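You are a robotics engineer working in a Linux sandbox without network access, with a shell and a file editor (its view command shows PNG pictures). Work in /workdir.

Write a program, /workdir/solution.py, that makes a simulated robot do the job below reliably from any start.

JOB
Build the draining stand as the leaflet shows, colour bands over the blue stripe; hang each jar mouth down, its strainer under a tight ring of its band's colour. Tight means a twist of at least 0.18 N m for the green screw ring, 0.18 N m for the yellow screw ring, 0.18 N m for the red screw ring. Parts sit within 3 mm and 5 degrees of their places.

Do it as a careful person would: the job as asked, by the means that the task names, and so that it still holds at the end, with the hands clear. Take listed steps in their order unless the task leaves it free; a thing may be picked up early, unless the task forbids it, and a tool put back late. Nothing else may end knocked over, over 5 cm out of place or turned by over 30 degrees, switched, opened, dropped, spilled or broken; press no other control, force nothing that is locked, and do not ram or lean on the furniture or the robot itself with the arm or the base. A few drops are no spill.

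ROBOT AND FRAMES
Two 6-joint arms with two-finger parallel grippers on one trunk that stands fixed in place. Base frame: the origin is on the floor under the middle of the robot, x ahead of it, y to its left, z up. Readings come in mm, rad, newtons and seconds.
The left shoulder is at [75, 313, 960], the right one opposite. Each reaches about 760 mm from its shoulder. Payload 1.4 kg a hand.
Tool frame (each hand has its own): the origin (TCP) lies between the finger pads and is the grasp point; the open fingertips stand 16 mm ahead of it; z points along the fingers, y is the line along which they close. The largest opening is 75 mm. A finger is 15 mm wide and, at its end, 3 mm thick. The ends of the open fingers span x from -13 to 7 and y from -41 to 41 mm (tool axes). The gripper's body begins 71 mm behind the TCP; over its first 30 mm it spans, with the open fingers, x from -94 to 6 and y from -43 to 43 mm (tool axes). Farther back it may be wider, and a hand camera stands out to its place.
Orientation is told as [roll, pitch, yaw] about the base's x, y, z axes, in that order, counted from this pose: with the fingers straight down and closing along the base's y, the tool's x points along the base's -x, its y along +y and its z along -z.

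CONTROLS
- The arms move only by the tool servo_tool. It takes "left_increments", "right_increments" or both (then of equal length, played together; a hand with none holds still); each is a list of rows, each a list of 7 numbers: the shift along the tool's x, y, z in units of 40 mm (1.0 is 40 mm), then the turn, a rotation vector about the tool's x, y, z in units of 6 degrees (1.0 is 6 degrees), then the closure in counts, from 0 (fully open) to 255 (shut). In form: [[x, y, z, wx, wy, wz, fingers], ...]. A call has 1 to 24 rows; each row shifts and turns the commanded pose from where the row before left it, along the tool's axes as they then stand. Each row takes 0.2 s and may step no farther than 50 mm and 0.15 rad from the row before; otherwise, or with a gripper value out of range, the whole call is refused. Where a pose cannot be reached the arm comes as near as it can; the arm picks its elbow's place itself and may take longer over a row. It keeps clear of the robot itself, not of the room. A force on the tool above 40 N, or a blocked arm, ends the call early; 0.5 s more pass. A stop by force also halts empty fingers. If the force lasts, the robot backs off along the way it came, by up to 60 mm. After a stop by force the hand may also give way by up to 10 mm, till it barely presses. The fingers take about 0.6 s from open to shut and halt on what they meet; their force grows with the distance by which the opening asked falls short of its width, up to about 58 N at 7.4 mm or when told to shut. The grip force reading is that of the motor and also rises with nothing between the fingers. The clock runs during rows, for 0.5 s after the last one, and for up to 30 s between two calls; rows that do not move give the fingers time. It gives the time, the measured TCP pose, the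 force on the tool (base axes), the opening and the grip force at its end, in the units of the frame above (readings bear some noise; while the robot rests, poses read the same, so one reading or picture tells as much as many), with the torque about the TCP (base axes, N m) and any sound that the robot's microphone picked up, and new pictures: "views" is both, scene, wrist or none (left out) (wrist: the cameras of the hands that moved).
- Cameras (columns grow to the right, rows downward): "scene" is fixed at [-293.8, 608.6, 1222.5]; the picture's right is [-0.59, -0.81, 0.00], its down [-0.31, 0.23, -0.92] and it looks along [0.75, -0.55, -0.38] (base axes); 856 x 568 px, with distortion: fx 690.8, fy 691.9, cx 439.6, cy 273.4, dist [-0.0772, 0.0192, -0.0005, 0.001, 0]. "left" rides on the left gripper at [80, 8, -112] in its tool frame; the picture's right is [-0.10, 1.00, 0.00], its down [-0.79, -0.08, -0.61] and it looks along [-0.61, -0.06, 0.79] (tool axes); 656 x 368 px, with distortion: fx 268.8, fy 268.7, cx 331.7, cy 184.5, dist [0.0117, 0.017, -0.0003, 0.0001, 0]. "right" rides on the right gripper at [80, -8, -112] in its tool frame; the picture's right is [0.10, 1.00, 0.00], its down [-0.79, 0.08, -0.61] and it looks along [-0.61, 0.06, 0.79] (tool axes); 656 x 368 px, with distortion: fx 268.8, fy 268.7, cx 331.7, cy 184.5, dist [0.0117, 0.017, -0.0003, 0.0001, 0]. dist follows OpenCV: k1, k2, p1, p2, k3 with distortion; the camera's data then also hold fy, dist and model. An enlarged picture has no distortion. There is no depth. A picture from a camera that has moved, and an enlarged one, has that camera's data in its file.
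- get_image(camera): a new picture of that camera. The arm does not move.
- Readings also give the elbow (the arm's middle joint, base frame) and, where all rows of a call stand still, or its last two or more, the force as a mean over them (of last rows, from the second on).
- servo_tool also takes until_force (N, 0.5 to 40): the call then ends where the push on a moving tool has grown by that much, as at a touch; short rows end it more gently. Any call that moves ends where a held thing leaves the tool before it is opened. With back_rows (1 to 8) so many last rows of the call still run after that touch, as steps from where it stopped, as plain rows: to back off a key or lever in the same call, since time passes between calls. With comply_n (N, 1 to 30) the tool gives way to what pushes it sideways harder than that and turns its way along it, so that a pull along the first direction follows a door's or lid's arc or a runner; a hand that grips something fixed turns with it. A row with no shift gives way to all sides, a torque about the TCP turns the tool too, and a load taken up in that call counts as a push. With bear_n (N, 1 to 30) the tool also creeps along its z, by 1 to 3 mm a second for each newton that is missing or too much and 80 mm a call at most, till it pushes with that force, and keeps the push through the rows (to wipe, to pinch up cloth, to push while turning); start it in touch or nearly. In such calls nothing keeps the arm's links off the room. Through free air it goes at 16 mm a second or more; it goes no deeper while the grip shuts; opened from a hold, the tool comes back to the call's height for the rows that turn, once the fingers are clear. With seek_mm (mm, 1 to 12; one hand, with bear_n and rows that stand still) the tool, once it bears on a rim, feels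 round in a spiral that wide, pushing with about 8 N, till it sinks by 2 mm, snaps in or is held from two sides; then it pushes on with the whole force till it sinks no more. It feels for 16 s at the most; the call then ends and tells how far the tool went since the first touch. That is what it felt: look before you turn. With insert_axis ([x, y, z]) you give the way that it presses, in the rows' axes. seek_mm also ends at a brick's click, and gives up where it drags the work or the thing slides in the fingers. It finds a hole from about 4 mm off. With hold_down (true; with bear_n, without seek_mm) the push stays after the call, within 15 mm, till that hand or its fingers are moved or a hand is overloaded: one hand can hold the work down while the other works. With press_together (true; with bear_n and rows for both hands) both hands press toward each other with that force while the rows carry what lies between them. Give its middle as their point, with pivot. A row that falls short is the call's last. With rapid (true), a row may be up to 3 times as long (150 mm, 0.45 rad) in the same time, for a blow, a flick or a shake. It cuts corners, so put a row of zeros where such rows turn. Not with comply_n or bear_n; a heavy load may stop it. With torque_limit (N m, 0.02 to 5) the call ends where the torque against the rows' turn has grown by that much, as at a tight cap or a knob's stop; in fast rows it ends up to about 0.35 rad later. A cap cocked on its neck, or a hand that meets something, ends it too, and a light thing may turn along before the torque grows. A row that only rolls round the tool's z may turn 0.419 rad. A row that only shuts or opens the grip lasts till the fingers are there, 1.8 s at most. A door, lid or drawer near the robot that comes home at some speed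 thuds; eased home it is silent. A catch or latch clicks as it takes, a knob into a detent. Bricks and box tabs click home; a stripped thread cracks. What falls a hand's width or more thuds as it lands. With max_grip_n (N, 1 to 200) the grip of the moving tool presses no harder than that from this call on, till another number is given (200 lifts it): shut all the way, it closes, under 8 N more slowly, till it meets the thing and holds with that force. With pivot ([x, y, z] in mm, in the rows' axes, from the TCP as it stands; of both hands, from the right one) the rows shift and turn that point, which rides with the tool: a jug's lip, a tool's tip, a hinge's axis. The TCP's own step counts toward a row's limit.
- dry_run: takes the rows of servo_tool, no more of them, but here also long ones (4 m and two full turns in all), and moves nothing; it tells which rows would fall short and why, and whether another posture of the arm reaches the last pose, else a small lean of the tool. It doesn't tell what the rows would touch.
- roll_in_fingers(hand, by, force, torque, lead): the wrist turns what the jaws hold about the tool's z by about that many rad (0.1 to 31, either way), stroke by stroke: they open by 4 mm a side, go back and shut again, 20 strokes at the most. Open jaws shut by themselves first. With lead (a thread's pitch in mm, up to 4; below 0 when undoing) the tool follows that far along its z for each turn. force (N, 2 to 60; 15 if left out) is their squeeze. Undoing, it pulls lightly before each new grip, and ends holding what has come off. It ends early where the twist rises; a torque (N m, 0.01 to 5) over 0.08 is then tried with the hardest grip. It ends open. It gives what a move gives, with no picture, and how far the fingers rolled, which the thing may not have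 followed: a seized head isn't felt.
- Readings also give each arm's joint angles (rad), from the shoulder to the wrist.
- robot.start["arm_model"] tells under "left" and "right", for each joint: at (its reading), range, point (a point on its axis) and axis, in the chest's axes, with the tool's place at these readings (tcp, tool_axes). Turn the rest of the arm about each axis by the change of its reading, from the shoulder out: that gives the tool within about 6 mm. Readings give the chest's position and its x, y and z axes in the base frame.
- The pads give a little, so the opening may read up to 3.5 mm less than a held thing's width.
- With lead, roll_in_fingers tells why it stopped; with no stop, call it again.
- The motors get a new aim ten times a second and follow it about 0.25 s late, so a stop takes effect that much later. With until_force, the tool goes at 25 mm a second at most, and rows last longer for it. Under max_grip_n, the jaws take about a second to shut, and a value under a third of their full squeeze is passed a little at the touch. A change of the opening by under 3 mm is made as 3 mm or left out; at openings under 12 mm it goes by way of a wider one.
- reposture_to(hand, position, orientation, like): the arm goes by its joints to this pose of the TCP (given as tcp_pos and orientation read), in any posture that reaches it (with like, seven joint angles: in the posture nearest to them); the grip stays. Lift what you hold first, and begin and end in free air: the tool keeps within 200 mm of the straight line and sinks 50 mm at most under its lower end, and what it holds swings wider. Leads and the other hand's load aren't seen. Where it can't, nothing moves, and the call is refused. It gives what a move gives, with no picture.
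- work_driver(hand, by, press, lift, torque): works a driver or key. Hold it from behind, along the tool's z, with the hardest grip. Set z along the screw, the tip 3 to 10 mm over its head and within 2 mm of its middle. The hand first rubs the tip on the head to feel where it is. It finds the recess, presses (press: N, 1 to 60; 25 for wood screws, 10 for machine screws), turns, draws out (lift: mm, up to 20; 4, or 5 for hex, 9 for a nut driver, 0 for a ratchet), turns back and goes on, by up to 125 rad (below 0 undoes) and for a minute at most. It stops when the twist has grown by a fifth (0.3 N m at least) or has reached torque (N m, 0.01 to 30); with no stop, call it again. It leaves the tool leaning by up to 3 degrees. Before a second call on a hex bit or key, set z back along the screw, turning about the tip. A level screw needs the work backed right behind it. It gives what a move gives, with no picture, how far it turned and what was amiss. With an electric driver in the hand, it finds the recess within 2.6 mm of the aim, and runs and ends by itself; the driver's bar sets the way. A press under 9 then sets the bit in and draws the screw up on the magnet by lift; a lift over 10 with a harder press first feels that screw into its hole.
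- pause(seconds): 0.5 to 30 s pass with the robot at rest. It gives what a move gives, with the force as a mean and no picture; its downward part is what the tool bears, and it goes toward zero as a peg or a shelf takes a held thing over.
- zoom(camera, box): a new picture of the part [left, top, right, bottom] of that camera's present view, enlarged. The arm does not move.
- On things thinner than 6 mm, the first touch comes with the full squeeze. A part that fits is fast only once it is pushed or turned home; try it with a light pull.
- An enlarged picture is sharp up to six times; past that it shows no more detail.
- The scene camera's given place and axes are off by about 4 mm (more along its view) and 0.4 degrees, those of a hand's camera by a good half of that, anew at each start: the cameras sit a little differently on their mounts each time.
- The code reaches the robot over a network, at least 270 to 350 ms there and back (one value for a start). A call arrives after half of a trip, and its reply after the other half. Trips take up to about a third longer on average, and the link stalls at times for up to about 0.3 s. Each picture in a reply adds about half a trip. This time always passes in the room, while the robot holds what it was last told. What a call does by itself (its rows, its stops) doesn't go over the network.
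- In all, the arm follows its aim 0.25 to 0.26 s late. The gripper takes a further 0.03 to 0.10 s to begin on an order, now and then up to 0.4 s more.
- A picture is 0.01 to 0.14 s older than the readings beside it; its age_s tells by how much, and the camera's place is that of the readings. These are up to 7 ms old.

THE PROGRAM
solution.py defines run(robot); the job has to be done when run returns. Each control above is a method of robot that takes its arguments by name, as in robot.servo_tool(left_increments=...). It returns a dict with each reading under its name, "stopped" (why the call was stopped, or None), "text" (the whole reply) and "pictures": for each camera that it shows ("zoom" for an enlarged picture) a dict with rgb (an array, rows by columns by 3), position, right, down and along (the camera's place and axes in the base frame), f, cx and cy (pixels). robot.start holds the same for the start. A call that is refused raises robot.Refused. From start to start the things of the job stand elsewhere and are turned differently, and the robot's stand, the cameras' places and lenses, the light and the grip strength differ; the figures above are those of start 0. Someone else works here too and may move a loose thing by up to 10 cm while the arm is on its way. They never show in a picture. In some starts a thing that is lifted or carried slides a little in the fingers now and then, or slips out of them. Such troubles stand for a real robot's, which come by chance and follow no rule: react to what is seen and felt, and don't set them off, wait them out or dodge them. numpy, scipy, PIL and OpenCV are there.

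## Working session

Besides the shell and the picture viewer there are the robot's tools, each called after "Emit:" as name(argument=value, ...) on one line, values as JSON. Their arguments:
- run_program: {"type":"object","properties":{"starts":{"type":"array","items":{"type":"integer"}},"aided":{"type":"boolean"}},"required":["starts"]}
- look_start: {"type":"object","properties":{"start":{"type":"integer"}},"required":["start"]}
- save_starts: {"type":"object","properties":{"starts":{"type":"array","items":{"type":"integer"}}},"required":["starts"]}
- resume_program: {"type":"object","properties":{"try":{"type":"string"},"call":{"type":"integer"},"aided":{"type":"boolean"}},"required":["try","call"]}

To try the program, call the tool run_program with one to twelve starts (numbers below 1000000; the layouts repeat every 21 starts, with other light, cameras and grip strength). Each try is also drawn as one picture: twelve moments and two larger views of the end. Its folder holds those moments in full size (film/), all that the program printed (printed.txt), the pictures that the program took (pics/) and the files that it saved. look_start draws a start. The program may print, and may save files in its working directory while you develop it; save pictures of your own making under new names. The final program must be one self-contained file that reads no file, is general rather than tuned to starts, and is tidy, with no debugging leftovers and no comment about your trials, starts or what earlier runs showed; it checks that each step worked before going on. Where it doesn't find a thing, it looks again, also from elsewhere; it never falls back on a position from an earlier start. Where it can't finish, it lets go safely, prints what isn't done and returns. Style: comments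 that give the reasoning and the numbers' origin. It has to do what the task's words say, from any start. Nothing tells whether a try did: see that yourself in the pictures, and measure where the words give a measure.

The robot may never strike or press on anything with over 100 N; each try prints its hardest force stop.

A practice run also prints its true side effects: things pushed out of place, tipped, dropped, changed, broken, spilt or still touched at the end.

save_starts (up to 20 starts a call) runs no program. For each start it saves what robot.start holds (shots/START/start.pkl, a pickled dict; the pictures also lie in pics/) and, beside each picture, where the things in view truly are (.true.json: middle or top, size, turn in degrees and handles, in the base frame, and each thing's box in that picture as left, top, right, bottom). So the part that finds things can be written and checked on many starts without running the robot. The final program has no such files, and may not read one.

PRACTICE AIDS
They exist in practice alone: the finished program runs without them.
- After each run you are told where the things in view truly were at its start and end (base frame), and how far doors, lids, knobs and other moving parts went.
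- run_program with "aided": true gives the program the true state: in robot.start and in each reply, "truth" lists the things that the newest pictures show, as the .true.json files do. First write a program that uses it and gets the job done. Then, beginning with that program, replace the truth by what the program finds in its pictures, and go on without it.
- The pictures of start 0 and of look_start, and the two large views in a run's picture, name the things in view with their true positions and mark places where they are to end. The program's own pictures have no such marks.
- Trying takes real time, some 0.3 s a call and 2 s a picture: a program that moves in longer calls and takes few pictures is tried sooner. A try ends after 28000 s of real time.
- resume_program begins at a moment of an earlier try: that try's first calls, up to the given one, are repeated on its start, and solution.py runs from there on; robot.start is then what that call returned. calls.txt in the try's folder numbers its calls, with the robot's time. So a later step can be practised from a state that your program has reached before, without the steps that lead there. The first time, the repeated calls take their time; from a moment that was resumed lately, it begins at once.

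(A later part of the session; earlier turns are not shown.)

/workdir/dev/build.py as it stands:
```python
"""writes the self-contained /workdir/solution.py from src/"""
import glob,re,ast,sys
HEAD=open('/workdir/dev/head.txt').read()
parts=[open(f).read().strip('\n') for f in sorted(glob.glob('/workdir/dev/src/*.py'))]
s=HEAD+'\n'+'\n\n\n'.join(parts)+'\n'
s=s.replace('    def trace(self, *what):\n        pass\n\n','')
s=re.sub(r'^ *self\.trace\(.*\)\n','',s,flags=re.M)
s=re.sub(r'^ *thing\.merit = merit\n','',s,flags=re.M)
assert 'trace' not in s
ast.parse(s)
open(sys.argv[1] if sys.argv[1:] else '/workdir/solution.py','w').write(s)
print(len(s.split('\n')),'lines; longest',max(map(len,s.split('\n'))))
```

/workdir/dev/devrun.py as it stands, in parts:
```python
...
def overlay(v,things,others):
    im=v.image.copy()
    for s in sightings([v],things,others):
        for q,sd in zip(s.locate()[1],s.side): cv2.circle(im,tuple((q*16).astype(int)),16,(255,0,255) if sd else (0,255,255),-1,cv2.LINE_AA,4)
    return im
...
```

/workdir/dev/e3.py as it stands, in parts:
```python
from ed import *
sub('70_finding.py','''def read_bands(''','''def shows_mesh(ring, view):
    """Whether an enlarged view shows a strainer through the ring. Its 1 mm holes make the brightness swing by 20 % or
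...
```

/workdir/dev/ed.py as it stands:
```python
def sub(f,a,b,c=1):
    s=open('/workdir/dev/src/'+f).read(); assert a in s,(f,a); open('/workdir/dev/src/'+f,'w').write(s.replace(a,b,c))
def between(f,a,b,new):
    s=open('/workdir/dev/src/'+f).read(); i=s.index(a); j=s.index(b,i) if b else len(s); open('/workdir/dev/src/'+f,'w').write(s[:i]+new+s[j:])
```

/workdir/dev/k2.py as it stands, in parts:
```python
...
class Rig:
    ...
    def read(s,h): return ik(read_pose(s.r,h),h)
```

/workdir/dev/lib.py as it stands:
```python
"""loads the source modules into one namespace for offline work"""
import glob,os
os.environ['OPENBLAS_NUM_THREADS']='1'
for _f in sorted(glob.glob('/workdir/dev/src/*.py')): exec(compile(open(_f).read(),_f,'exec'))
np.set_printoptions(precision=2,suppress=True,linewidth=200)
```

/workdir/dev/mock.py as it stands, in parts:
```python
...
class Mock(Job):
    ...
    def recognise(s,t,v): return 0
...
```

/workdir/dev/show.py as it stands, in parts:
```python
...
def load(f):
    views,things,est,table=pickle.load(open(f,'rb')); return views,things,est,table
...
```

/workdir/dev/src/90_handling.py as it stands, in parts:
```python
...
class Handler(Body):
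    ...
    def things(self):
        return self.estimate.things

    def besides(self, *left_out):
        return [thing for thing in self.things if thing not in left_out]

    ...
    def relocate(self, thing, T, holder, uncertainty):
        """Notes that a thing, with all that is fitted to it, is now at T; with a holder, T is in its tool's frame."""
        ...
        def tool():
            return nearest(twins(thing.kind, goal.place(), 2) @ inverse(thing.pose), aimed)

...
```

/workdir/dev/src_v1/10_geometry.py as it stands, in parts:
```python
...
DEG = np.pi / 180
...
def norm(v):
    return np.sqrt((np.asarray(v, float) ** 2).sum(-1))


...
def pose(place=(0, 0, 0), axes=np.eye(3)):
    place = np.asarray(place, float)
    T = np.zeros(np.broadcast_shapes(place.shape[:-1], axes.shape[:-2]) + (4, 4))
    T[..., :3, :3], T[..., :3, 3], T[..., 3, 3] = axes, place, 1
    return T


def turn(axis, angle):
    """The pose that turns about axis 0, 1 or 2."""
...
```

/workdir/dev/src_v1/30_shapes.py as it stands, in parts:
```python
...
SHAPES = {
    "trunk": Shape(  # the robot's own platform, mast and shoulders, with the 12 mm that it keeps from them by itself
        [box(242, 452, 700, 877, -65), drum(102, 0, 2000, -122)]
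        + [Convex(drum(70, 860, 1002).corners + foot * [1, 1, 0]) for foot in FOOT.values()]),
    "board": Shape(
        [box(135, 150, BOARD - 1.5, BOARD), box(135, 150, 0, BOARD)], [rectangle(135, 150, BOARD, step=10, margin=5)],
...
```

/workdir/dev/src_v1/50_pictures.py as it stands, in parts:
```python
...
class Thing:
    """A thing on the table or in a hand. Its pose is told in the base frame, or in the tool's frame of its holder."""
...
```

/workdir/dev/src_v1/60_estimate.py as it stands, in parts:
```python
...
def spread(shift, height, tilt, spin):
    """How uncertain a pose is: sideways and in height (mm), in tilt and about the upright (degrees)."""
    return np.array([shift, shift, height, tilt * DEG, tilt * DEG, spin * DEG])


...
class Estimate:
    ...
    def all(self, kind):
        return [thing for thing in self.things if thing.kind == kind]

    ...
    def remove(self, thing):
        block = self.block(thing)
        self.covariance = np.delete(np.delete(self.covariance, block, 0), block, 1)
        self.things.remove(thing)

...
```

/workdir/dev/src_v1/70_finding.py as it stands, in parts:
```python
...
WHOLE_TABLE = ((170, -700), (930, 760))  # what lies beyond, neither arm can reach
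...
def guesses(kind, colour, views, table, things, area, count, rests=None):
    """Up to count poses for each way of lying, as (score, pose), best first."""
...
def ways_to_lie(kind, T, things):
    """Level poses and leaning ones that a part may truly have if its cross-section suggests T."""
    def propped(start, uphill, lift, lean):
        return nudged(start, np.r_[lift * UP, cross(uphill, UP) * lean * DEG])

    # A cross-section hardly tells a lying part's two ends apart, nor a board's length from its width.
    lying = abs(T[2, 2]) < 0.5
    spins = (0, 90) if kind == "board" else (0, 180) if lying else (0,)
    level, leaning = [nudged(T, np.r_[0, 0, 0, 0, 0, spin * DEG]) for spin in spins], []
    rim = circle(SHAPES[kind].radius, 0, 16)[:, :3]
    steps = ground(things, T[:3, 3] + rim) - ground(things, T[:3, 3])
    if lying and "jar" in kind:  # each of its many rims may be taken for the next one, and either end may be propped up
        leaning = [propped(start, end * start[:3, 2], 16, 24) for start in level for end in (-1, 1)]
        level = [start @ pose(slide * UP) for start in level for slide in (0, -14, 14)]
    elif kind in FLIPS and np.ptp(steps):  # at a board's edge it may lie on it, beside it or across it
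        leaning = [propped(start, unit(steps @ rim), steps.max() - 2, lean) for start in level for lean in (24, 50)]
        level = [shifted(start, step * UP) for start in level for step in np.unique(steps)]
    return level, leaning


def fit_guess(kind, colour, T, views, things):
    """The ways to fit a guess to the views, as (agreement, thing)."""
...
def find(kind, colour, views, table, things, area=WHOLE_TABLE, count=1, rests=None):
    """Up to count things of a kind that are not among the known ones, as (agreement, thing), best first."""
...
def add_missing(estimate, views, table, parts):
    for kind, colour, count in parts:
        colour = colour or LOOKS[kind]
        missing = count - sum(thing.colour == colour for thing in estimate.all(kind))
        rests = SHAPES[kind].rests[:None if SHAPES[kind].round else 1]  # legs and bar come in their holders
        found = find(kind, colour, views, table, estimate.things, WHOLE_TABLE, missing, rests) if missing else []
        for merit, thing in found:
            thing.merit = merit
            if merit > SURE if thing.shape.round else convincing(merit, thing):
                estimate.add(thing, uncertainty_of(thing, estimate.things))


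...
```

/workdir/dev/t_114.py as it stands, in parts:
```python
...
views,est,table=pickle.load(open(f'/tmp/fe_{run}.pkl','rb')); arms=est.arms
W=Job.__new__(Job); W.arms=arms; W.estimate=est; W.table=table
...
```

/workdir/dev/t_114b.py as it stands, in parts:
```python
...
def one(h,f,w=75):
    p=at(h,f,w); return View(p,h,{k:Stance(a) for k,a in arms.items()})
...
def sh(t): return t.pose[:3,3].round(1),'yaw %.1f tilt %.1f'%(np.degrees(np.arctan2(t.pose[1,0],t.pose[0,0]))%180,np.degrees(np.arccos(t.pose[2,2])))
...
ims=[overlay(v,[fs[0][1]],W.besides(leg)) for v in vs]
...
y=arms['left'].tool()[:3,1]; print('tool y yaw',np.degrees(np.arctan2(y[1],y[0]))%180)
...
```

```bash
cd /workdir/dev; cat >> t_114b.py <<'E'
bar=est.all('bar')[0]; est.remove(leg); ims=[]
for f,w in (('043_left',30),('057_left',9),('101_left',30),('135_left',30),('147_left',9),('230_left',53)):
    v=one('left',f,w); T=arms['left'].tool(); y=T[:3,1]; print(f,T[:3,3].round(1),'tool y yaw %.1f'%(np.degrees(np.arctan2(y[1],y[0]))%180),T[:3,2].round(2))
    lg=[Thing('holder',pose(p)@turn(2,96*DEG)) for p in ((556,465,785),(562,405,785))]
    ims.append(overlay(v,[bar]+est.all('board'),[]))
cv2.imwrite('/workdir/view/a.png',np.vstack([np.hstack([cv2.resize(i,(650,365)) for i in ims[i:i+2]]) for i in range(0,6,2)])[...,::-1])
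E
python t_114b.py 2>&1 | tail -6; sed -n 118,140p ../runs/030_start114/calls.txt | tr '\n' '|'
```

```text
043_left [564.  405.5 869.8] tool y yaw 96.4 [ 0.31  0.03 -0.95]
057_left [561.4 407.1 861.7] tool y yaw 96.0 [ 0.29  0.03 -0.96]
101_left [594.7 489.9 874.6] tool y yaw 104.9 [ 0.49  0.13 -0.86]
135_left [555.1 471.2 872. ] tool y yaw 110.1 [ 0.38  0.14 -0.91]
147_left [554.7 468.1 863. ] tool y yaw 108.4 [ 0.38  0.12 -0.92]
230_left [420.4 560.3 841.1] tool y yaw 5.6 [-0.02  0.31 -0.95]
118 256.3 s servo_tool|119 258.9 s servo_tool|120 260.2 s pause|121 260.6 s get_image|122 266.0 s servo_tool|123 270.9 s servo_tool|124 274.9 s servo_tool|125 276.2 s pause|126 276.5 s get_image|127 277.0 s get_image|128 278.7 s pause|129 279.0 s zoom|130 279.4 s zoom|131 281.3 s servo_tool|132 282.5 s servo_tool|133 283.7 s servo_tool|134 285.0 s servo_tool|135 286.2 s servo_tool|136 287.4 s servo_tool|137 288.7 s pause|138 289.0 s zoom|139 289.5 s zoom|140 290.9 s servo_tool|
```

```bash
cd /workdir/dev; cat > t_114c.py <<'E'
exec(open('t_114b.py').read().split("fs=find(")[0])
import warnings; warnings.simplefilter('ignore')
for dx,dy in ((0,0),(1.3,1.1),(-7,5),(8,-6),(12,12),(-2,-11)):
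    fs=find('leg','wood',vs,table,W.besides(leg),((532+dx,439+dy),(582+dx,489+dy)))
    g=guesses('leg','wood',vs,table,W.besides(leg),((532+dx,439+dy),(582+dx,489+dy)),2)
    print(dx,dy,[('%.2f'%m,*sh(t)) for m,t in fs],[('%.2f'%s,sh(Thing('leg',T))) for s,T in g[:2]])
for yaw in (102,106,110,114):
    T=pose((555,467,785.5))@turn(2,yaw*DEG)
    print(yaw,[('%.2f'%m,*sh(t)) for m,t in fit_guess('leg','wood',T,vs,W.besides(leg))])
    W.relocate(leg,T,None,spread(5,.15,.05,5)); v=one('left','135_left',30); print('   rec %.1f'%W.recognise(leg,[v]),'%.2f'%W.merit,*sh(leg))
E
python t_114c.py; cat /tmp/mock_all.txt | cut -c1-420
```

```text
0 0 [('0.73', array([555.6, 464.3, 785.5]), 'yaw 95.9 tilt 0.0')] [('0.60', (array([551.9, 466.9, 785.5]), 'yaw 100.3 tilt 0.0')), ('0.56', (array([567.9, 474.9, 770. ]), 'yaw 107.4 tilt 90.0'))]
1.3 1.1 [('0.73', array([555.6, 464.2, 785.5]), 'yaw 95.9 tilt 0.0')] [('0.65', (array([553.2, 468. , 785.5]), 'yaw 100.3 tilt 0.0')), ('0.55', (array([561.2, 472. , 770. ]), 'yaw 107.4 tilt 90.0'))]
-7 5 [('0.73', array([555.5, 464.3, 785.5]), 'yaw 95.9 tilt 0.0')] [('0.65', (array([552.9, 467.9, 785.5]), 'yaw 100.3 tilt 0.0')), ('0.55', (array([560.9, 471.9, 770. ]), 'yaw 107.4 tilt 90.0'))]
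8 -6 [('0.51', array([554.7, 467.8, 785.5]), 'yaw 106.5 tilt 0.0')] [('0.63', (array([552. , 468.9, 785.5]), 'yaw 100.3 tilt 0.0')), ('0.55', (array([559.9, 472.9, 770. ]), 'yaw 107.4 tilt 90.0'))]
12 12 [('0.73', array([555.6, 464.2, 785.5]), 'yaw 95.9 tilt 0.0')] [('0.61', (array([552. , 467. , 785.5]), 'yaw 100.3 tilt 0.0')), ('0.56', (array([567.9, 474.9, 770. ]), 'yaw 107.4 tilt 90.0'))]
-2 -11 [('0.73', array([555.6, 464.3, 785.5]), 'yaw 95.9 tilt 0.0')] [('0.64', (array([553.9, 467.9, 785.5]), 'yaw 100.3 tilt 0.0')), ('0.56', (array([569.9, 475.9, 770. ]), 'yaw 107.4 tilt 90.0'))]
102 [('0.74', array([555.6, 464.3, 785.5]), 'yaw 95.9 tilt 0.0')]
   rec 4.4 0.77 [554.8 465.6 785.5] yaw 96.7 tilt 0.0
106 [('0.73', array([555.6, 464.3, 785.5]), 'yaw 95.9 tilt 0.0')]
   rec 2.0 0.74 [553.8 468.6 785.5] yaw 104.5 tilt nan
110 [('0.59', array([555.1, 466.2, 785.5]), 'yaw 101.8 tilt 0.0')]
   rec 4.0 0.72 [553.  470.4 785.5] yaw 108.8 tilt 0.0
114 [('0.73', array([555.6, 464.3, 785.5]), 'yaw 95.9 tilt 0.0')]
   rec 10.5 0.61 [561.7 469.9 785.5] yaw 101.5 tilt nan
0 31s 1923 S0 S2 L:leg24/0.3 L:leg42/0.5 L:bar24/0.3 L:jar6/0.3 @380,-60/64 R:str0/0.5 N6 L:rin18/0.8 H0.4 | R:jar36/0.5 @440,-195/124 R:str12/0.5 N7 L:rin48/1.0 H0.4 | | <<hang_jar: no jar can be found>> ['the green jar']
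```

```bash
cd /workdir/dev; python - <<'E'
from ed import *
sub('70_finding.py','''    # A cross-section hardly tells a lying part's two ends apart, nor a board's length from its width.
    lying = abs(T[2, 2]) < 0.5
    spins = (0, 90) if kind == "board" else (0, 180) if lying else (0,)
''','''    # A cross-section hardly tells a lying part's two ends apart, a board's length from its width, or a leg's heading.
    lying = abs(T[2, 2]) < 0.5
    spins = (0, 90) if kind == "board" else (0, 180) if lying else (0, -10, 10) if kind == "leg" else (0,)
''')
E
cat > t_114d.py <<'E'
from rc import *
import warnings; warnings.simplefilter('ignore')
views,est,table=pickle.load(open('/tmp/fe_030_start114.pkl','rb'))
def sh(t): return t.pose[:3,3].round(1),'yaw %.1f'%(np.degrees(np.arctan2(t.pose[1,0],t.pose[0,0]))%180)
print([(t.merit,sh(t)) for t in est.all('leg')])
others=[t for t in est.things if t.kind in('board','dish','bar','ring')]
rests=SHAPES['leg'].rests[:1]
g=guesses('leg','wood',views,table,others,WHOLE_TABLE,5,rests)
for s,T in g: print('%.2f'%s,sh(Thing('leg',T)),[('%.2f'%m,*sh(t)) for m,t in fit_guess('leg','wood',T,views,others)])
T=pose((557,464,785.5))@turn(2,96*DEG); print('true',[('%.2f'%m,*sh(t)) for m,t in fit_guess('leg','wood',T,views,others)])
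E
python t_114d.py; python t_114c.py | cut -c1-80 | head -6
```

```text
[(np.float64(0.6509906400210853), (array([562. , 404.9, 785.5]), 'yaw 96.6')), (np.float64(0.4053406346609047), (array([592.1, 488.1, 785.5]), 'yaw 104.7'))]
0.53 (array([560.8, 408.7, 785.5]), 'yaw 107.4') [('0.65', array([562. , 405. , 785.5]), 'yaw 96.9'), ('0.65', array([562.1, 405. , 785.5]), 'yaw 96.8'), ('0.64', array([562.2, 405.2, 785.5]), 'yaw 97.3')]
0.50 (array([584.8, 480.5, 785.5]), 'yaw 107.4') [('0.41', array([593. , 488.4, 785.5]), 'yaw 104.9'), ('0.41', array([592.8, 488.4, 785.5]), 'yaw 104.6'), ('0.40', array([592. , 487.4, 785.5]), 'yaw 105.4')]
0.43 (array([632.6, 448.6, 775.5]), 'yaw 107.4') [('0.29', array([629.8, 443.2, 775.5]), 'yaw 97.4'), ('0.30', array([625.2, 443.2, 775.5]), 'yaw 89.9'), ('0.28', array([634.2, 442.5, 775.5]), 'yaw 103.9')]
0.42 (array([540.9, 464.5, 785.5]), 'yaw 114.6') [('0.39', array([552.8, 471.2, 785.5]), 'yaw 119.1'), ('0.63', array([555.6, 464.7, 785.5]), 'yaw 97.4'), ('0.34', array([551.4, 469.8, 785.5]), 'yaw 121.2')]
0.37 (array([632.6, 512.4, 775.5]), 'yaw 143.2') [('0.23', array([636.9, 520.2, 775.5]), 'yaw 145.2'), ('0.27', array([634.2, 511.3, 775.5]), 'yaw 132.4'), ('0.23', array([636. , 520.5, 775.5]), 'yaw 147.4')]
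true [('0.65', array([555.9, 464.7, 785.5]), 'yaw 96.8'), ('0.65', array([555.8, 464.6, 785.5]), 'yaw 96.8'), ('0.65', array([555.9, 464.7, 785.5]), 'yaw 96.9')]
0 0 [('0.73', array([555.6, 464.3, 785.5]), 'yaw 95.9 tilt 0.0')] [('0.60', (arr
1.3 1.1 [('0.73', array([555.6, 464.2, 785.5]), 'yaw 95.9 tilt 0.0')] [('0.65', 
-7 5 [('0.74', array([555.6, 464.2, 785.5]), 'yaw 95.9 tilt 0.0')] [('0.65', (ar
8 -6 [('0.73', array([555.5, 464.3, 785.5]), 'yaw 95.9 tilt 0.0')] [('0.63', (ar
12 12 [('0.73', array([555.6, 464.2, 785.5]), 'yaw 95.9 tilt 0.0')] [('0.61', (a
-2 -11 [('0.74', array([555.6, 464.2, 785.5]), 'yaw 95.9 tilt 0.0')] [('0.64', (
```

```bash
cd /workdir/dev; python - <<'E'
from rc import *
o=[]
for f in sorted(glob.glob('/tmp/fe_*.pkl')):
    views,est,table=pickle.load(open(f,'rb')); o.append((f[8:-4],[round(float(t.merit),2) for t in est.all('leg')+est.all('bar')]))
print(o)
E
cut -c1-420 /tmp/mock_all.txt
```

```text
[('026_start0', [0.73, 0.66, 0.83]), ('026_start1', [0.69, 0.65, 0.86]), ('026_start2', [0.6, 0.52, 0.83]), ('026_start5', [0.72, 0.68, 0.9]), ('027_start30', [0.72, 0.67, 0.78]), ('027_start32', [0.67, 0.66, 0.86]), ('027_start36', [0.57, 0.79]), ('027_start38', [0.69, 0.67, 0.86]), ('027_start39', [0.63, 0.62, 0.87]), ('027_start4', [0.58, 0.5, 0.79]), ('027_start40', [0.62, 0.71, 0.86]), ('027_start41', [0.75, 0.69, 0.89]), ('028_start12', [0.57, 0.43, 0.81]), ('028_start28', [0.62, 0.52, 0.82]), ('028_start34', [0.67, 0.62, 0.81]), ('028_start42', [0.73, 0.67, 0.87]), ('028_start44', [0.58, 0.55, 0.89]), ('028_start45', [0.65, 0.62, 0.81]), ('028_start47', [0.62, 0.62, 0.8]), ('028_start48', [0.6, 0.58, 0.8]), ('028_start52', [0.64, 0.6, 0.87]), ('028_start56', [0.67, 0.6, 0.86]), ('028_start58', [0.66, 0.66, 0.86]), ('028_start8', [0.74,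 0.68, 0.87]), ('030_start114', [0.65, 0.41, 0.84]), ('030_start122', [0.67, 0.65, 0.85]), ('030_start124', [0.65, 0.61, 0.87])]
0 31s 1923 S0 S2 L:leg24/0.3 L:leg42/0.5 L:bar24/0.3 L:jar6/0.3 @380,-60/64 R:str0/0.5 N6 L:rin18/0.8 H0.4 | R:jar36/0.5 @440,-195/124 R:str12/0.5 N7 L:rin48/1.0 H0.4 | | <<hang_jar: no jar can be found>> ['the green jar']
```

```bash
cd /workdir/dev; python - <<'E'
from ed import *
sub('70_finding.py','''        found = find(kind, colour, views, table, estimate.things, WHOLE_TABLE, missing, rests) if missing else []
        for merit, thing in found:
''','''        tried = missing + 3 * (kind == "leg")  # a leg beside the bar hardly stands out by its colour
        found = find(kind, colour, views, table, estimate.things, WHOLE_TABLE, tried, rests) if missing else []
        for merit, thing in found[:missing]:
''')
E
cat > t_leg.py <<'E'
from rc import *
import warnings; warnings.simplefilter('ignore')
for f in sorted(glob.glob('/tmp/fe_*.pkl')):
    views,est,table=pickle.load(open(f,'rb')); n=int(f.split('start')[1][:-4]); old=est.all('leg'); seen={}
    for g in glob.glob(f'/workdir/shots/{n%21}/pics/*.true.json'):
        d=json.load(open(g)); d=d if isinstance(d,list) else d.get('things',d.get('truth'))
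        for t in d:
            if 'leg' in t['name']: seen[tuple(t['centre'])]=t
    for t in est.things[:]:
        if t.kind not in('board','dish','bar','ring'): est.remove(t)
    t0=time.process_time(); add_missing(est,views,table,[('leg',None,2)]); o=[]
    for x in est.all('leg'):
        t=min(seen.values(),key=lambda t:norm(x.pose[:3,3]-t['centre'])); o.append('%.2f e%.0f y%.0f'%(x.merit,norm(x.pose[:3,3]-t['centre']),(np.degrees(np.arctan2(x.pose[1,0],x.pose[0,0]))-t['yaw']+90)%180-90))
    print(n,o,[round(float(t.merit),2) for t in old],'%.0fs'%(time.process_time()-t0),flush=True)
E
pgrep -f mock.py; python t_leg.py; cut -c1-420 /tmp/mock_all.txt
```

```text
12911
0 ['0.73 e7 y-0', '0.66 e7 y1'] [0.73, 0.66] 2s
1 ['0.70 e5 y-0', '0.66 e5 y0'] [0.69, 0.65] 1s
2 ['0.61 e6 y1', '0.58 e7 y2'] [0.6, 0.52] 1s
5 ['0.72 e1 y0', '0.68 e1 y0'] [0.72, 0.68] 1s
30 ['0.72 e2 y0', '0.66 e1 y0'] [0.72, 0.67] 1s
32 ['0.68 e3 y-0', '0.66 e3 y0'] [0.67, 0.66] 1s
36 ['0.58 e3 y-6'] [0.57] 1s
38 ['0.69 e8 y1', '0.67 e8 y0'] [0.69, 0.67] 1s
39 ['0.65 e3 y-1', '0.62 e2 y0'] [0.63, 0.62] 1s
4 ['0.60 e2 y1', '0.55 e2 y3'] [0.58, 0.5] 1s
40 ['0.67 e6 y2', '0.62 e5 y1'] [0.62, 0.71] 1s
41 ['0.74 e2 y1', '0.69 e3 y0'] [0.75, 0.69] 1s
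12 ['0.57 e3 y2', '0.51 e4 y3'] [0.57, 0.43] 1s
28 ['0.60 e4 y0', '0.53 e6 y2'] [0.62, 0.52] 2s
34 ['0.70 e6 y1', '0.62 e6 y1'] [0.67, 0.62] 2s
42 ['0.73 e7 y-0', '0.66 e7 y1'] [0.73, 0.67] 1s
44 ['0.63 e8 y1', '0.60 e7 y1'] [0.58, 0.55] 1s
45 ['0.66 e5 y1', '0.63 e4 y1'] [0.65, 0.62] 1s
47 ['0.63 e2 y0', '0.62 e3 y0'] [0.62, 0.62] 1s
48 ['0.60 e4 y1', '0.59 e6 y2'] [0.6, 0.58] 1s
52 ['0.66 e6 y-0', '0.61 e6 y1'] [0.64, 0.6] 1s
56 ['0.67 e5 y2', '0.64 e5 y0'] [0.67, 0.6] 1s
58 ['0.66 e2 y0', '0.66 e2 y1'] [0.66, 0.66] 2s
8 ['0.77 e1 y1', '0.68 e1 y0'] [0.74, 0.68] 2s
114 ['0.65 e1 y1', '0.63 e2 y1'] [0.65, 0.41] 1s
122 ['0.67 e6 y1', '0.65 e7 y0'] [0.67, 0.65] 1s
124 ['0.65 e4 y2', '0.61 e4 y2'] [0.65, 0.61] 1s
0 31s 1923 S0 S2 L:leg24/0.3 L:leg42/0.5 L:bar24/0.3 L:jar6/0.3 @380,-60/64 R:str0/0.5 N6 L:rin18/0.8 H0.4 | R:jar36/0.5 @440,-195/124 R:str12/0.5 N7 L:rin48/1.0 H0.4 | | <<hang_jar: no jar can be found>> ['the green jar']
1 40s 2656 S0 S2 L:leg6/0.3 L:leg24/0.3 L:bar18/0.3 R:str0/0.5 N7 (inf 1.7) L:rin36/1.5 @380,-210/169 R:rin0/0.7 H0.4 | R:jar0/0.3 @395,-240/184 R:str0/0.5 N6 L:rin48/1.0 H0.4 | | R:jar24/0.4 @395,-240/184 R:str0/0.5 N6 R:rin30/0.8 H0.3 | | []
2 30s 1850 S0 S2 L:leg6/0.3 L:leg6/0.3 L:bar18/0.3 R:str0/0.5 N7 L:rin0/0.6 H0.4 | R:str19/0.7 N8 L:rin42/1.0 H0.3 | | <<hang_jar: no jar can be found>> ['the green jar']
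```

```bash
cd /workdir/dev; pkill -f mock.py; (python mock.py 3 4 5 6 7 8 9 10 11 > /tmp/a.txt 2>&1 & python mock.py 12 13 14 15 16 17 18 19 20 > /tmp/b.txt 2>&1; wait); cat /tmp/a.txt /tmp/b.txt | sed 's/S0 S2 //; s/ N[678]//g' | cut -c1-400
```

```text
3 31s 1836 L:leg12/0.3 L:leg42/0.5 L:bar18/0.3 R:str0/0.4 L:rin42/1.0 H0.3 | R:jar18/0.3 @350,-75/80 R:str6/0.5 L:rin12/0.7 H0.4 | | <<hang_jar: no jar can be found>> ['the green jar']
4 37s 2055 L:leg6/0.3 L:leg6/0.3 L:bar18/0.3 R:jar0/0.3 @350,-120/130 R:str0/0.5 L:rin24/0.8 H0.4 | L:jar18/0.3 @350,-120/130 R:str0/0.5 L:rin24/0.8 H0.3 | | <<hang_jar: no jar can be found>> ['the green jar']
5 38s 2636 L:leg6/0.3 L:leg12/0.3 L:bar18/0.3 R:jar26/0.9 @380,-195/160 R:str0/0.5 L:rin36/0.9 H0.5 | R:jar0/0.3 @380,-195/160 R:str18/0.6 L:rin36/0.9 H0.4 | | L:jar36/2.0 @380,-180/160 R:str36/0.7 L:rin36/0.9 H0.4 | | []
6 33s 2222 L:str36/1.0 @395,345/80 L:leg30/0.4 L:leg30/0.4 L:bar18/0.3 R:jar0/0.3 @410,-105/92 L:str24/0.6 L:rin24/0.8 H0.3 | R:jar18/0.3 @425,-135/106 R:str24/0.7 L:rin30/0.9 H0.4 | | (inf 1.8) R:jar6/0.5 @425,-375/104 R:jar48/0.5 @425,-135/106 <<hang_jar: no strainer can be found>> ['the green jar']
7 36s 2231 L:leg12/0.3 L:leg36/0.4 L:bar18/0.3 R:jar0/0.3 @395,-195/124 R:str0/0.5 L:rin42/1.0 H0.3 | (inf 2.0) R:jar36/0.7 @410,-300/137 R:jar30/0.5 @395,-195/124 R:str6/0.5 L:rin42/1.0 H0.2 | | L:jar66/0.8 @395,-195/124 <<hang_jar: no strainer can be found>> ['the green jar']
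8 46s 2663 L:leg24/0.3 (inf 3.3) L:leg24/0.5 @410,585/94 L:leg54/1.5 L:bar24/0.3 R:jar0/0.3 @395,-180/79 R:str0/0.5 L:rin36/0.9 H0.4 | R:jar0/0.3 @380,-60/64 R:str0/0.5 L:rin12/0.7 H0.3 | | R:jar36/0.5 @380,-60/64 R:str0/0.5 L:rin12/0.7 H0.4 | | []
9 35s 1943 L:leg18/0.3 L:leg24/0.5 L:bar18/0.3 R:jar0/0.3 @410,-165/142 R:str0/0.5 L:rin36/1.0 H0.5 | R:jar18/0.3 @425,-135/157 R:str18/0.5 L:rin36/0.9 H0.3 | | <<hang_jar: no jar can be found>> ['the green jar']
10 40s 2742 L:leg12/0.3 L:leg30/0.4 L:bar18/0.3 R:jar0/0.3 @395,-270/121 R:str0/0.5 L:rin54/1.3 H0.4 | R:jar0/0.3 @395,-285/121 R:str0/0.5 L:rin54/1.3 H0.3 | | R:jar36/0.5 @395,-225/122 (inf inf) DRAW R:str48/0.9 N9 L:rin42/1.2 H0.2 | | []
11 39s 1946 L:leg12/0.3 L:leg48/0.5 L:bar18/0.3 R:jar0/0.3 @350,-105/74 R:str0/0.5 L:rin18/0.8 H0.3 | R:jar0/0.3 @350,-105/74 R:str0/0.5 L:rin18/0.8 H0.4 | | R:jar36/0.5 @350,-105/74 <<hang_jar: no strainer can be found>> ['the green jar']
12 29s 1895 L:leg12/0.3 L:leg18/0.3 L:bar18/0.3 R:jar30/0.4 @395,-135/124 R:str18/0.5 L:rin30/0.9 H0.5 | R:jar36/0.5 @395,-135/124 R:str42/0.8 N9 L:rin30/0.9 H0.4 | | <<hang_jar: no jar can be found>> ['the green jar']
13 26s 1866 L:leg18/0.3 L:leg30/0.4 L:bar18/0.3 R:str0/0.5 L:rin48/1.0 H0.3 | R:jar48/0.7 @395,-195/124 R:str30/0.6 L:rin42/1.0 H0.4 | | <<hang_jar: no jar can be found>> ['the green jar']
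14 31s 2000 L:leg30/0.4 L:leg54/0.6 L:bar24/0.3 R:jar5/0.3 @380,-60/66 R:str0/0.5 L:rin18/0.8 H0.3 | R:jar48/0.6 @380,-60/66 R:str0/0.5 L:rin18/0.8 H0.3 | | <<hang_jar: no jar can be found>> ['the green jar']
15 40s 2673 L:leg30/0.4 L:leg36/0.4 L:bar18/0.3 R:jar31/2.0 @440,-120/124 R:str24/0.6 L:rin30/0.9 H0.3 | R:jar0/0.3 @455,-150/139 R:str6/0.5 L:rin42/1.0 H0.3 | | L:jar48/0.6 @455,-150/139 R:str13/0.6 L:rin42/1.0 H0.2 | | []
16 29s 1352 L:leg0/0.3 L:leg24/0.4 L:bar18/0.3 R:str0/0.5 (inf 1.7) L:rin30/1.5 @380,-195/160 R:rin0/0.7 H0.5 | R:jar0/0.3 @395,-225/175 <<hang_jar: no strainer can be found>> ['the green jar', 'the yellow jar']
17 43s 2831 L:leg24/0.3 L:leg48/0.6 L:bar24/0.3 R:jar0/0.3 @395,-90/76 R:str6/0.5 L:rin24/0.8 H0.4 | L:jar60/0.9 @395,-90/76 R:str12/0.5 L:rin24/0.8 H0.4 | | (inf 2.8) R:jar48/2.3 @380,-45/61 L:jar48/0.5 @395,-90/76 R:str24/0.6 L:rin24/0.8 H0.3 | | []
18 41s 2651 L:leg6/0.3 L:leg36/0.4 L:bar18/0.3 R:str0/0.5 (inf 1.4) L:rin0/1.1 @335,-60/67 R:rin0/0.7 H0.4 | R:str0/0.5 L:rin48/1.0 H0.3 | | R:jar48/0.6 @335,-60/67 R:str6/0.5 R:rin0/0.6 H0.4 | | []
19 38s 2746 L:leg18/0.3 L:leg18/0.3 L:bar18/0.3 R:jar24/0.4 @410,-135/135 R:str6/0.5 L:rin30/0.9 H0.5 | (inf 2.1) R:jar42/0.7 @425,-195/149 R:jar24/0.6 @410,-135/135 R:str6/0.5 L:rin30/0.9 H0.3 | | R:jar48/0.6 @410,-135/135 R:str10/0.6 L:rin30/0.9 H0.4 | | []
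20 34s 1911 L:leg6/0.3 L:leg24/0.3 L:bar18/0.3 R:jar0/0.3 @395,-225/174 R:str0/0.5 L:rin48/1.0 H0.2 | R:jar0/0.3 @395,-225/174 R:str0/0.5 L:rin48/1.0 H0.3 | | <<hang_jar: no jar can be found>> ['the green jar']
```

```bash
cd /workdir/dev; pgrep -fa "mock.py|t_.*py"; python build.py && cp ../solution.py final_v2.py && rm -rf src_v2 && cp -r src src_v2; diff final_v1.py final_v2.py; awk 'length>124' ../solution.py | wc -l; python -c "
import ast;ast.parse(open('/workdir/solution.py').read());print('ok')"; grep -nE "trace|open\(|pickle|truth" ../solution.py; df -h /workdir | tail -1
```

```text
2670 lines; longest 124
1086c1086
<     # A cross-section hardly tells a lying part's two ends apart, nor a board's length from its width.
---
>     # A cross-section hardly tells a lying part's two ends apart, a board's length from its width, or a leg's heading.
1088c1088
<     spins = (0, 90) if kind == "board" else (0, 180) if lying else (0,)
---
>     spins = (0, 90) if kind == "board" else (0, 180) if lying else (0, -10, 10) if kind == "leg" else (0,)
1184,1185c1184,1186
<         found = find(kind, colour, views, table, estimate.things, WHOLE_TABLE, missing, rests) if missing else []
<         for merit, thing in found:
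---
>         tried = missing + 3 * (kind == "leg")  # a leg beside the bar hardly stands out by its colour
>         found = find(kind, colour, views, table, estimate.things, WHOLE_TABLE, tried, rests) if missing else []
>         for merit, thing in found[:missing]:
1361,1364c1362,1365
< def free_spots(table, things, taker, giver, radius):
<     """Places on the table or a board where one arm can put a part of this radius down for the other, best first. At
<     340 mm from its foot an arm stands upright over a part with the most room in all its joints. Well inside the
<     table's edge, a part that tips over or slips out stays on the table."""
---
> def free_spots(table, things, taker, giver, radius, apart=50):
>     """Places, so many mm apart, where one arm can put a part of this radius down for the other, best first. At 340 mm
>     from its foot an arm stands upright over a part with the most room in all its joints. Well inside the table's
>     edge, a part that tips over or slips out stays on the table."""
1384c1385
<     while np.isfinite(worth.max()) and len(found) < 8:
---
>     while np.isfinite(worth.max()):
1386c1387
<         worth[norm(spots - found[-1]) < 50] = -np.inf
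---
>         worth[norm(spots - found[-1]) < apart] = -np.inf
1846c1847
<     def watch(self, arm, marks, tools):
---
>     def watch(self, arm, marks, tools, closest=170):
1852c1853
<         for distances in [] if other.held else [(170, 450)] + [(300, 700)] * 4:
---
>         for distances in [] if other.held else [(closest, 450)] + [(300, 700)] * 4:
1921c1922,1924
<         """Makes sure that the hand still holds its thing much as it did, and sees just how."""
---
>         """Makes sure that the hand still holds its thing much as it did, and sees just how. A single camera may see a
>         slip where there is none, as when it looks at a jar end on, so the other one is asked about any over 6 mm."""
>         thing, before = arm.held, arm.held.pose
1923,1925c1926,1941
<             raise Lost(arm.held)
<         if self.recognise(arm.held, views) > 15:
<             raise Mishap(f"the {arm.held.kind} has slid in the fingers")
---
>             raise Lost(thing)
>         off = self.recognise(thing, views)
>         if off > 6 and len(views) < 2:
>             self.relocate(thing, before, arm, IN_HAND)
>             off = self.examine(arm)
>         if off > 15:
>             raise Mishap(f"the {thing.kind} has slid in the fingers")
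> 
>     def examine(self, arm):
>         """Looks at what a hand holds from the side as well, and from far enough to clear a thing that has swivelled.
>         Returns how far off it was."""
>         eyes = self.watch(arm, carry(arm.held.place(), arm.held.shape.corners), [arm.tool()], 240)
>         off = self.recognise(arm.held, self.look(eyes))
>         if eyes[1:]:
>             self.park(eyes[1])
>         return off
2086d2101
<         eyes = self.watch(arm, goal.mouth(), [arm.tool(), aimed]) if goal.hosts else [arm]
2087a2103
>             eyes = self.watch(arm, goal.mouth(), [arm.tool(), aimed]) if goal.hosts else [arm]
2103a2120
>             self.examine(arm)
2235c2252,2253
<     def recover(self, mishap):
---
>     def recover(self, mishap, repeated):
>         """Makes sure of all that a mishap has put in doubt. If it keeps happening, the grip may be to blame."""
2238c2256,2259
<         if isinstance(mishap, Stuck):
---
>         for arm in self.arms.values():
>             if arm.held:
>                 self.examine(arm)
>         if repeated or isinstance(mishap, Stuck):
2442c2463
<             self.hand_over(self.screwer, wanted[hanger], STROKE)
---
>             self.hand_over(self.screwer, wanted[self.other(self.screwer)] or GRIPS["capped jar"], STROKE)
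2458a2480,2485
>     def work_place(self, jar):
>         """The best free pose for a jar that the screwing arm is to work on, or None."""
>         spots = free_spots(self.table, self.besides(jar), self.screwer, self.other(self.screwer), JAR_RADIUS + 6, 10)
>         places = pose(np.reshape(spots, (-1, 3))) @ STANDING.pose
>         return next((T for spare in (5, 2) for T in places if self.workable(jar, T, spare)), None)
> 
2460,2468c2487,2499
<         """Stands a jar where the screwing arm has room for whole strokes, if it doesn't stand so already."""
<         if jar.holder or not self.workable(jar, jar.pose, 0 if self.fitted(jar) else 3):
<             spots = free_spots(self.table, self.besides(jar), self.screwer, self.other(self.screwer), JAR_RADIUS + 12)
<             places = [T for T in pose(np.reshape(spots, (-1, 3))) @ STANDING.pose if self.workable(jar, T, 5)]
<             if not places:
<                 raise Mishap("there is no room to work on a jar")
<             self.put(jar, Goal(lambda: places[0]))
<             if not self.workable(jar, jar.pose, 0):
<                 raise Mishap("the jar doesn't stand where it was put")
---
>         """Stands a jar where the screwing arm has room for whole strokes, if it doesn't stand so already. If that arm
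>         has no room anywhere, the other one takes its part."""
>         for _ in self.arms:
>             if not jar.holder and self.workable(jar, jar.pose, 0 if self.fitted(jar) else 3):
>                 return
>             place = self.work_place(jar)
>             if place is not None:
>                 self.put(jar, Goal(lambda: place))
>                 if not self.workable(jar, jar.pose, 0):
>                     raise Mishap("the jar doesn't stand where it was put")
>                 return
>             self.screwer = self.other(self.screwer)
>         raise Mishap("there is no room to work on a jar")
2573c2604
<         mishap = None
---
>         mishap, repeated = None, False
2577c2608
<                     self.recover(mishap)
---
>                     self.recover(mishap, repeated)
2583c2614,2615
<                 if str(error) != str(mishap):
---
>                 mishap, repeated = error, str(error) == str(mishap)
>                 if not repeated:
2585d2616
<                 mishap = error
0
ok
/dev/vda        252G   28G   54G  35% /
```

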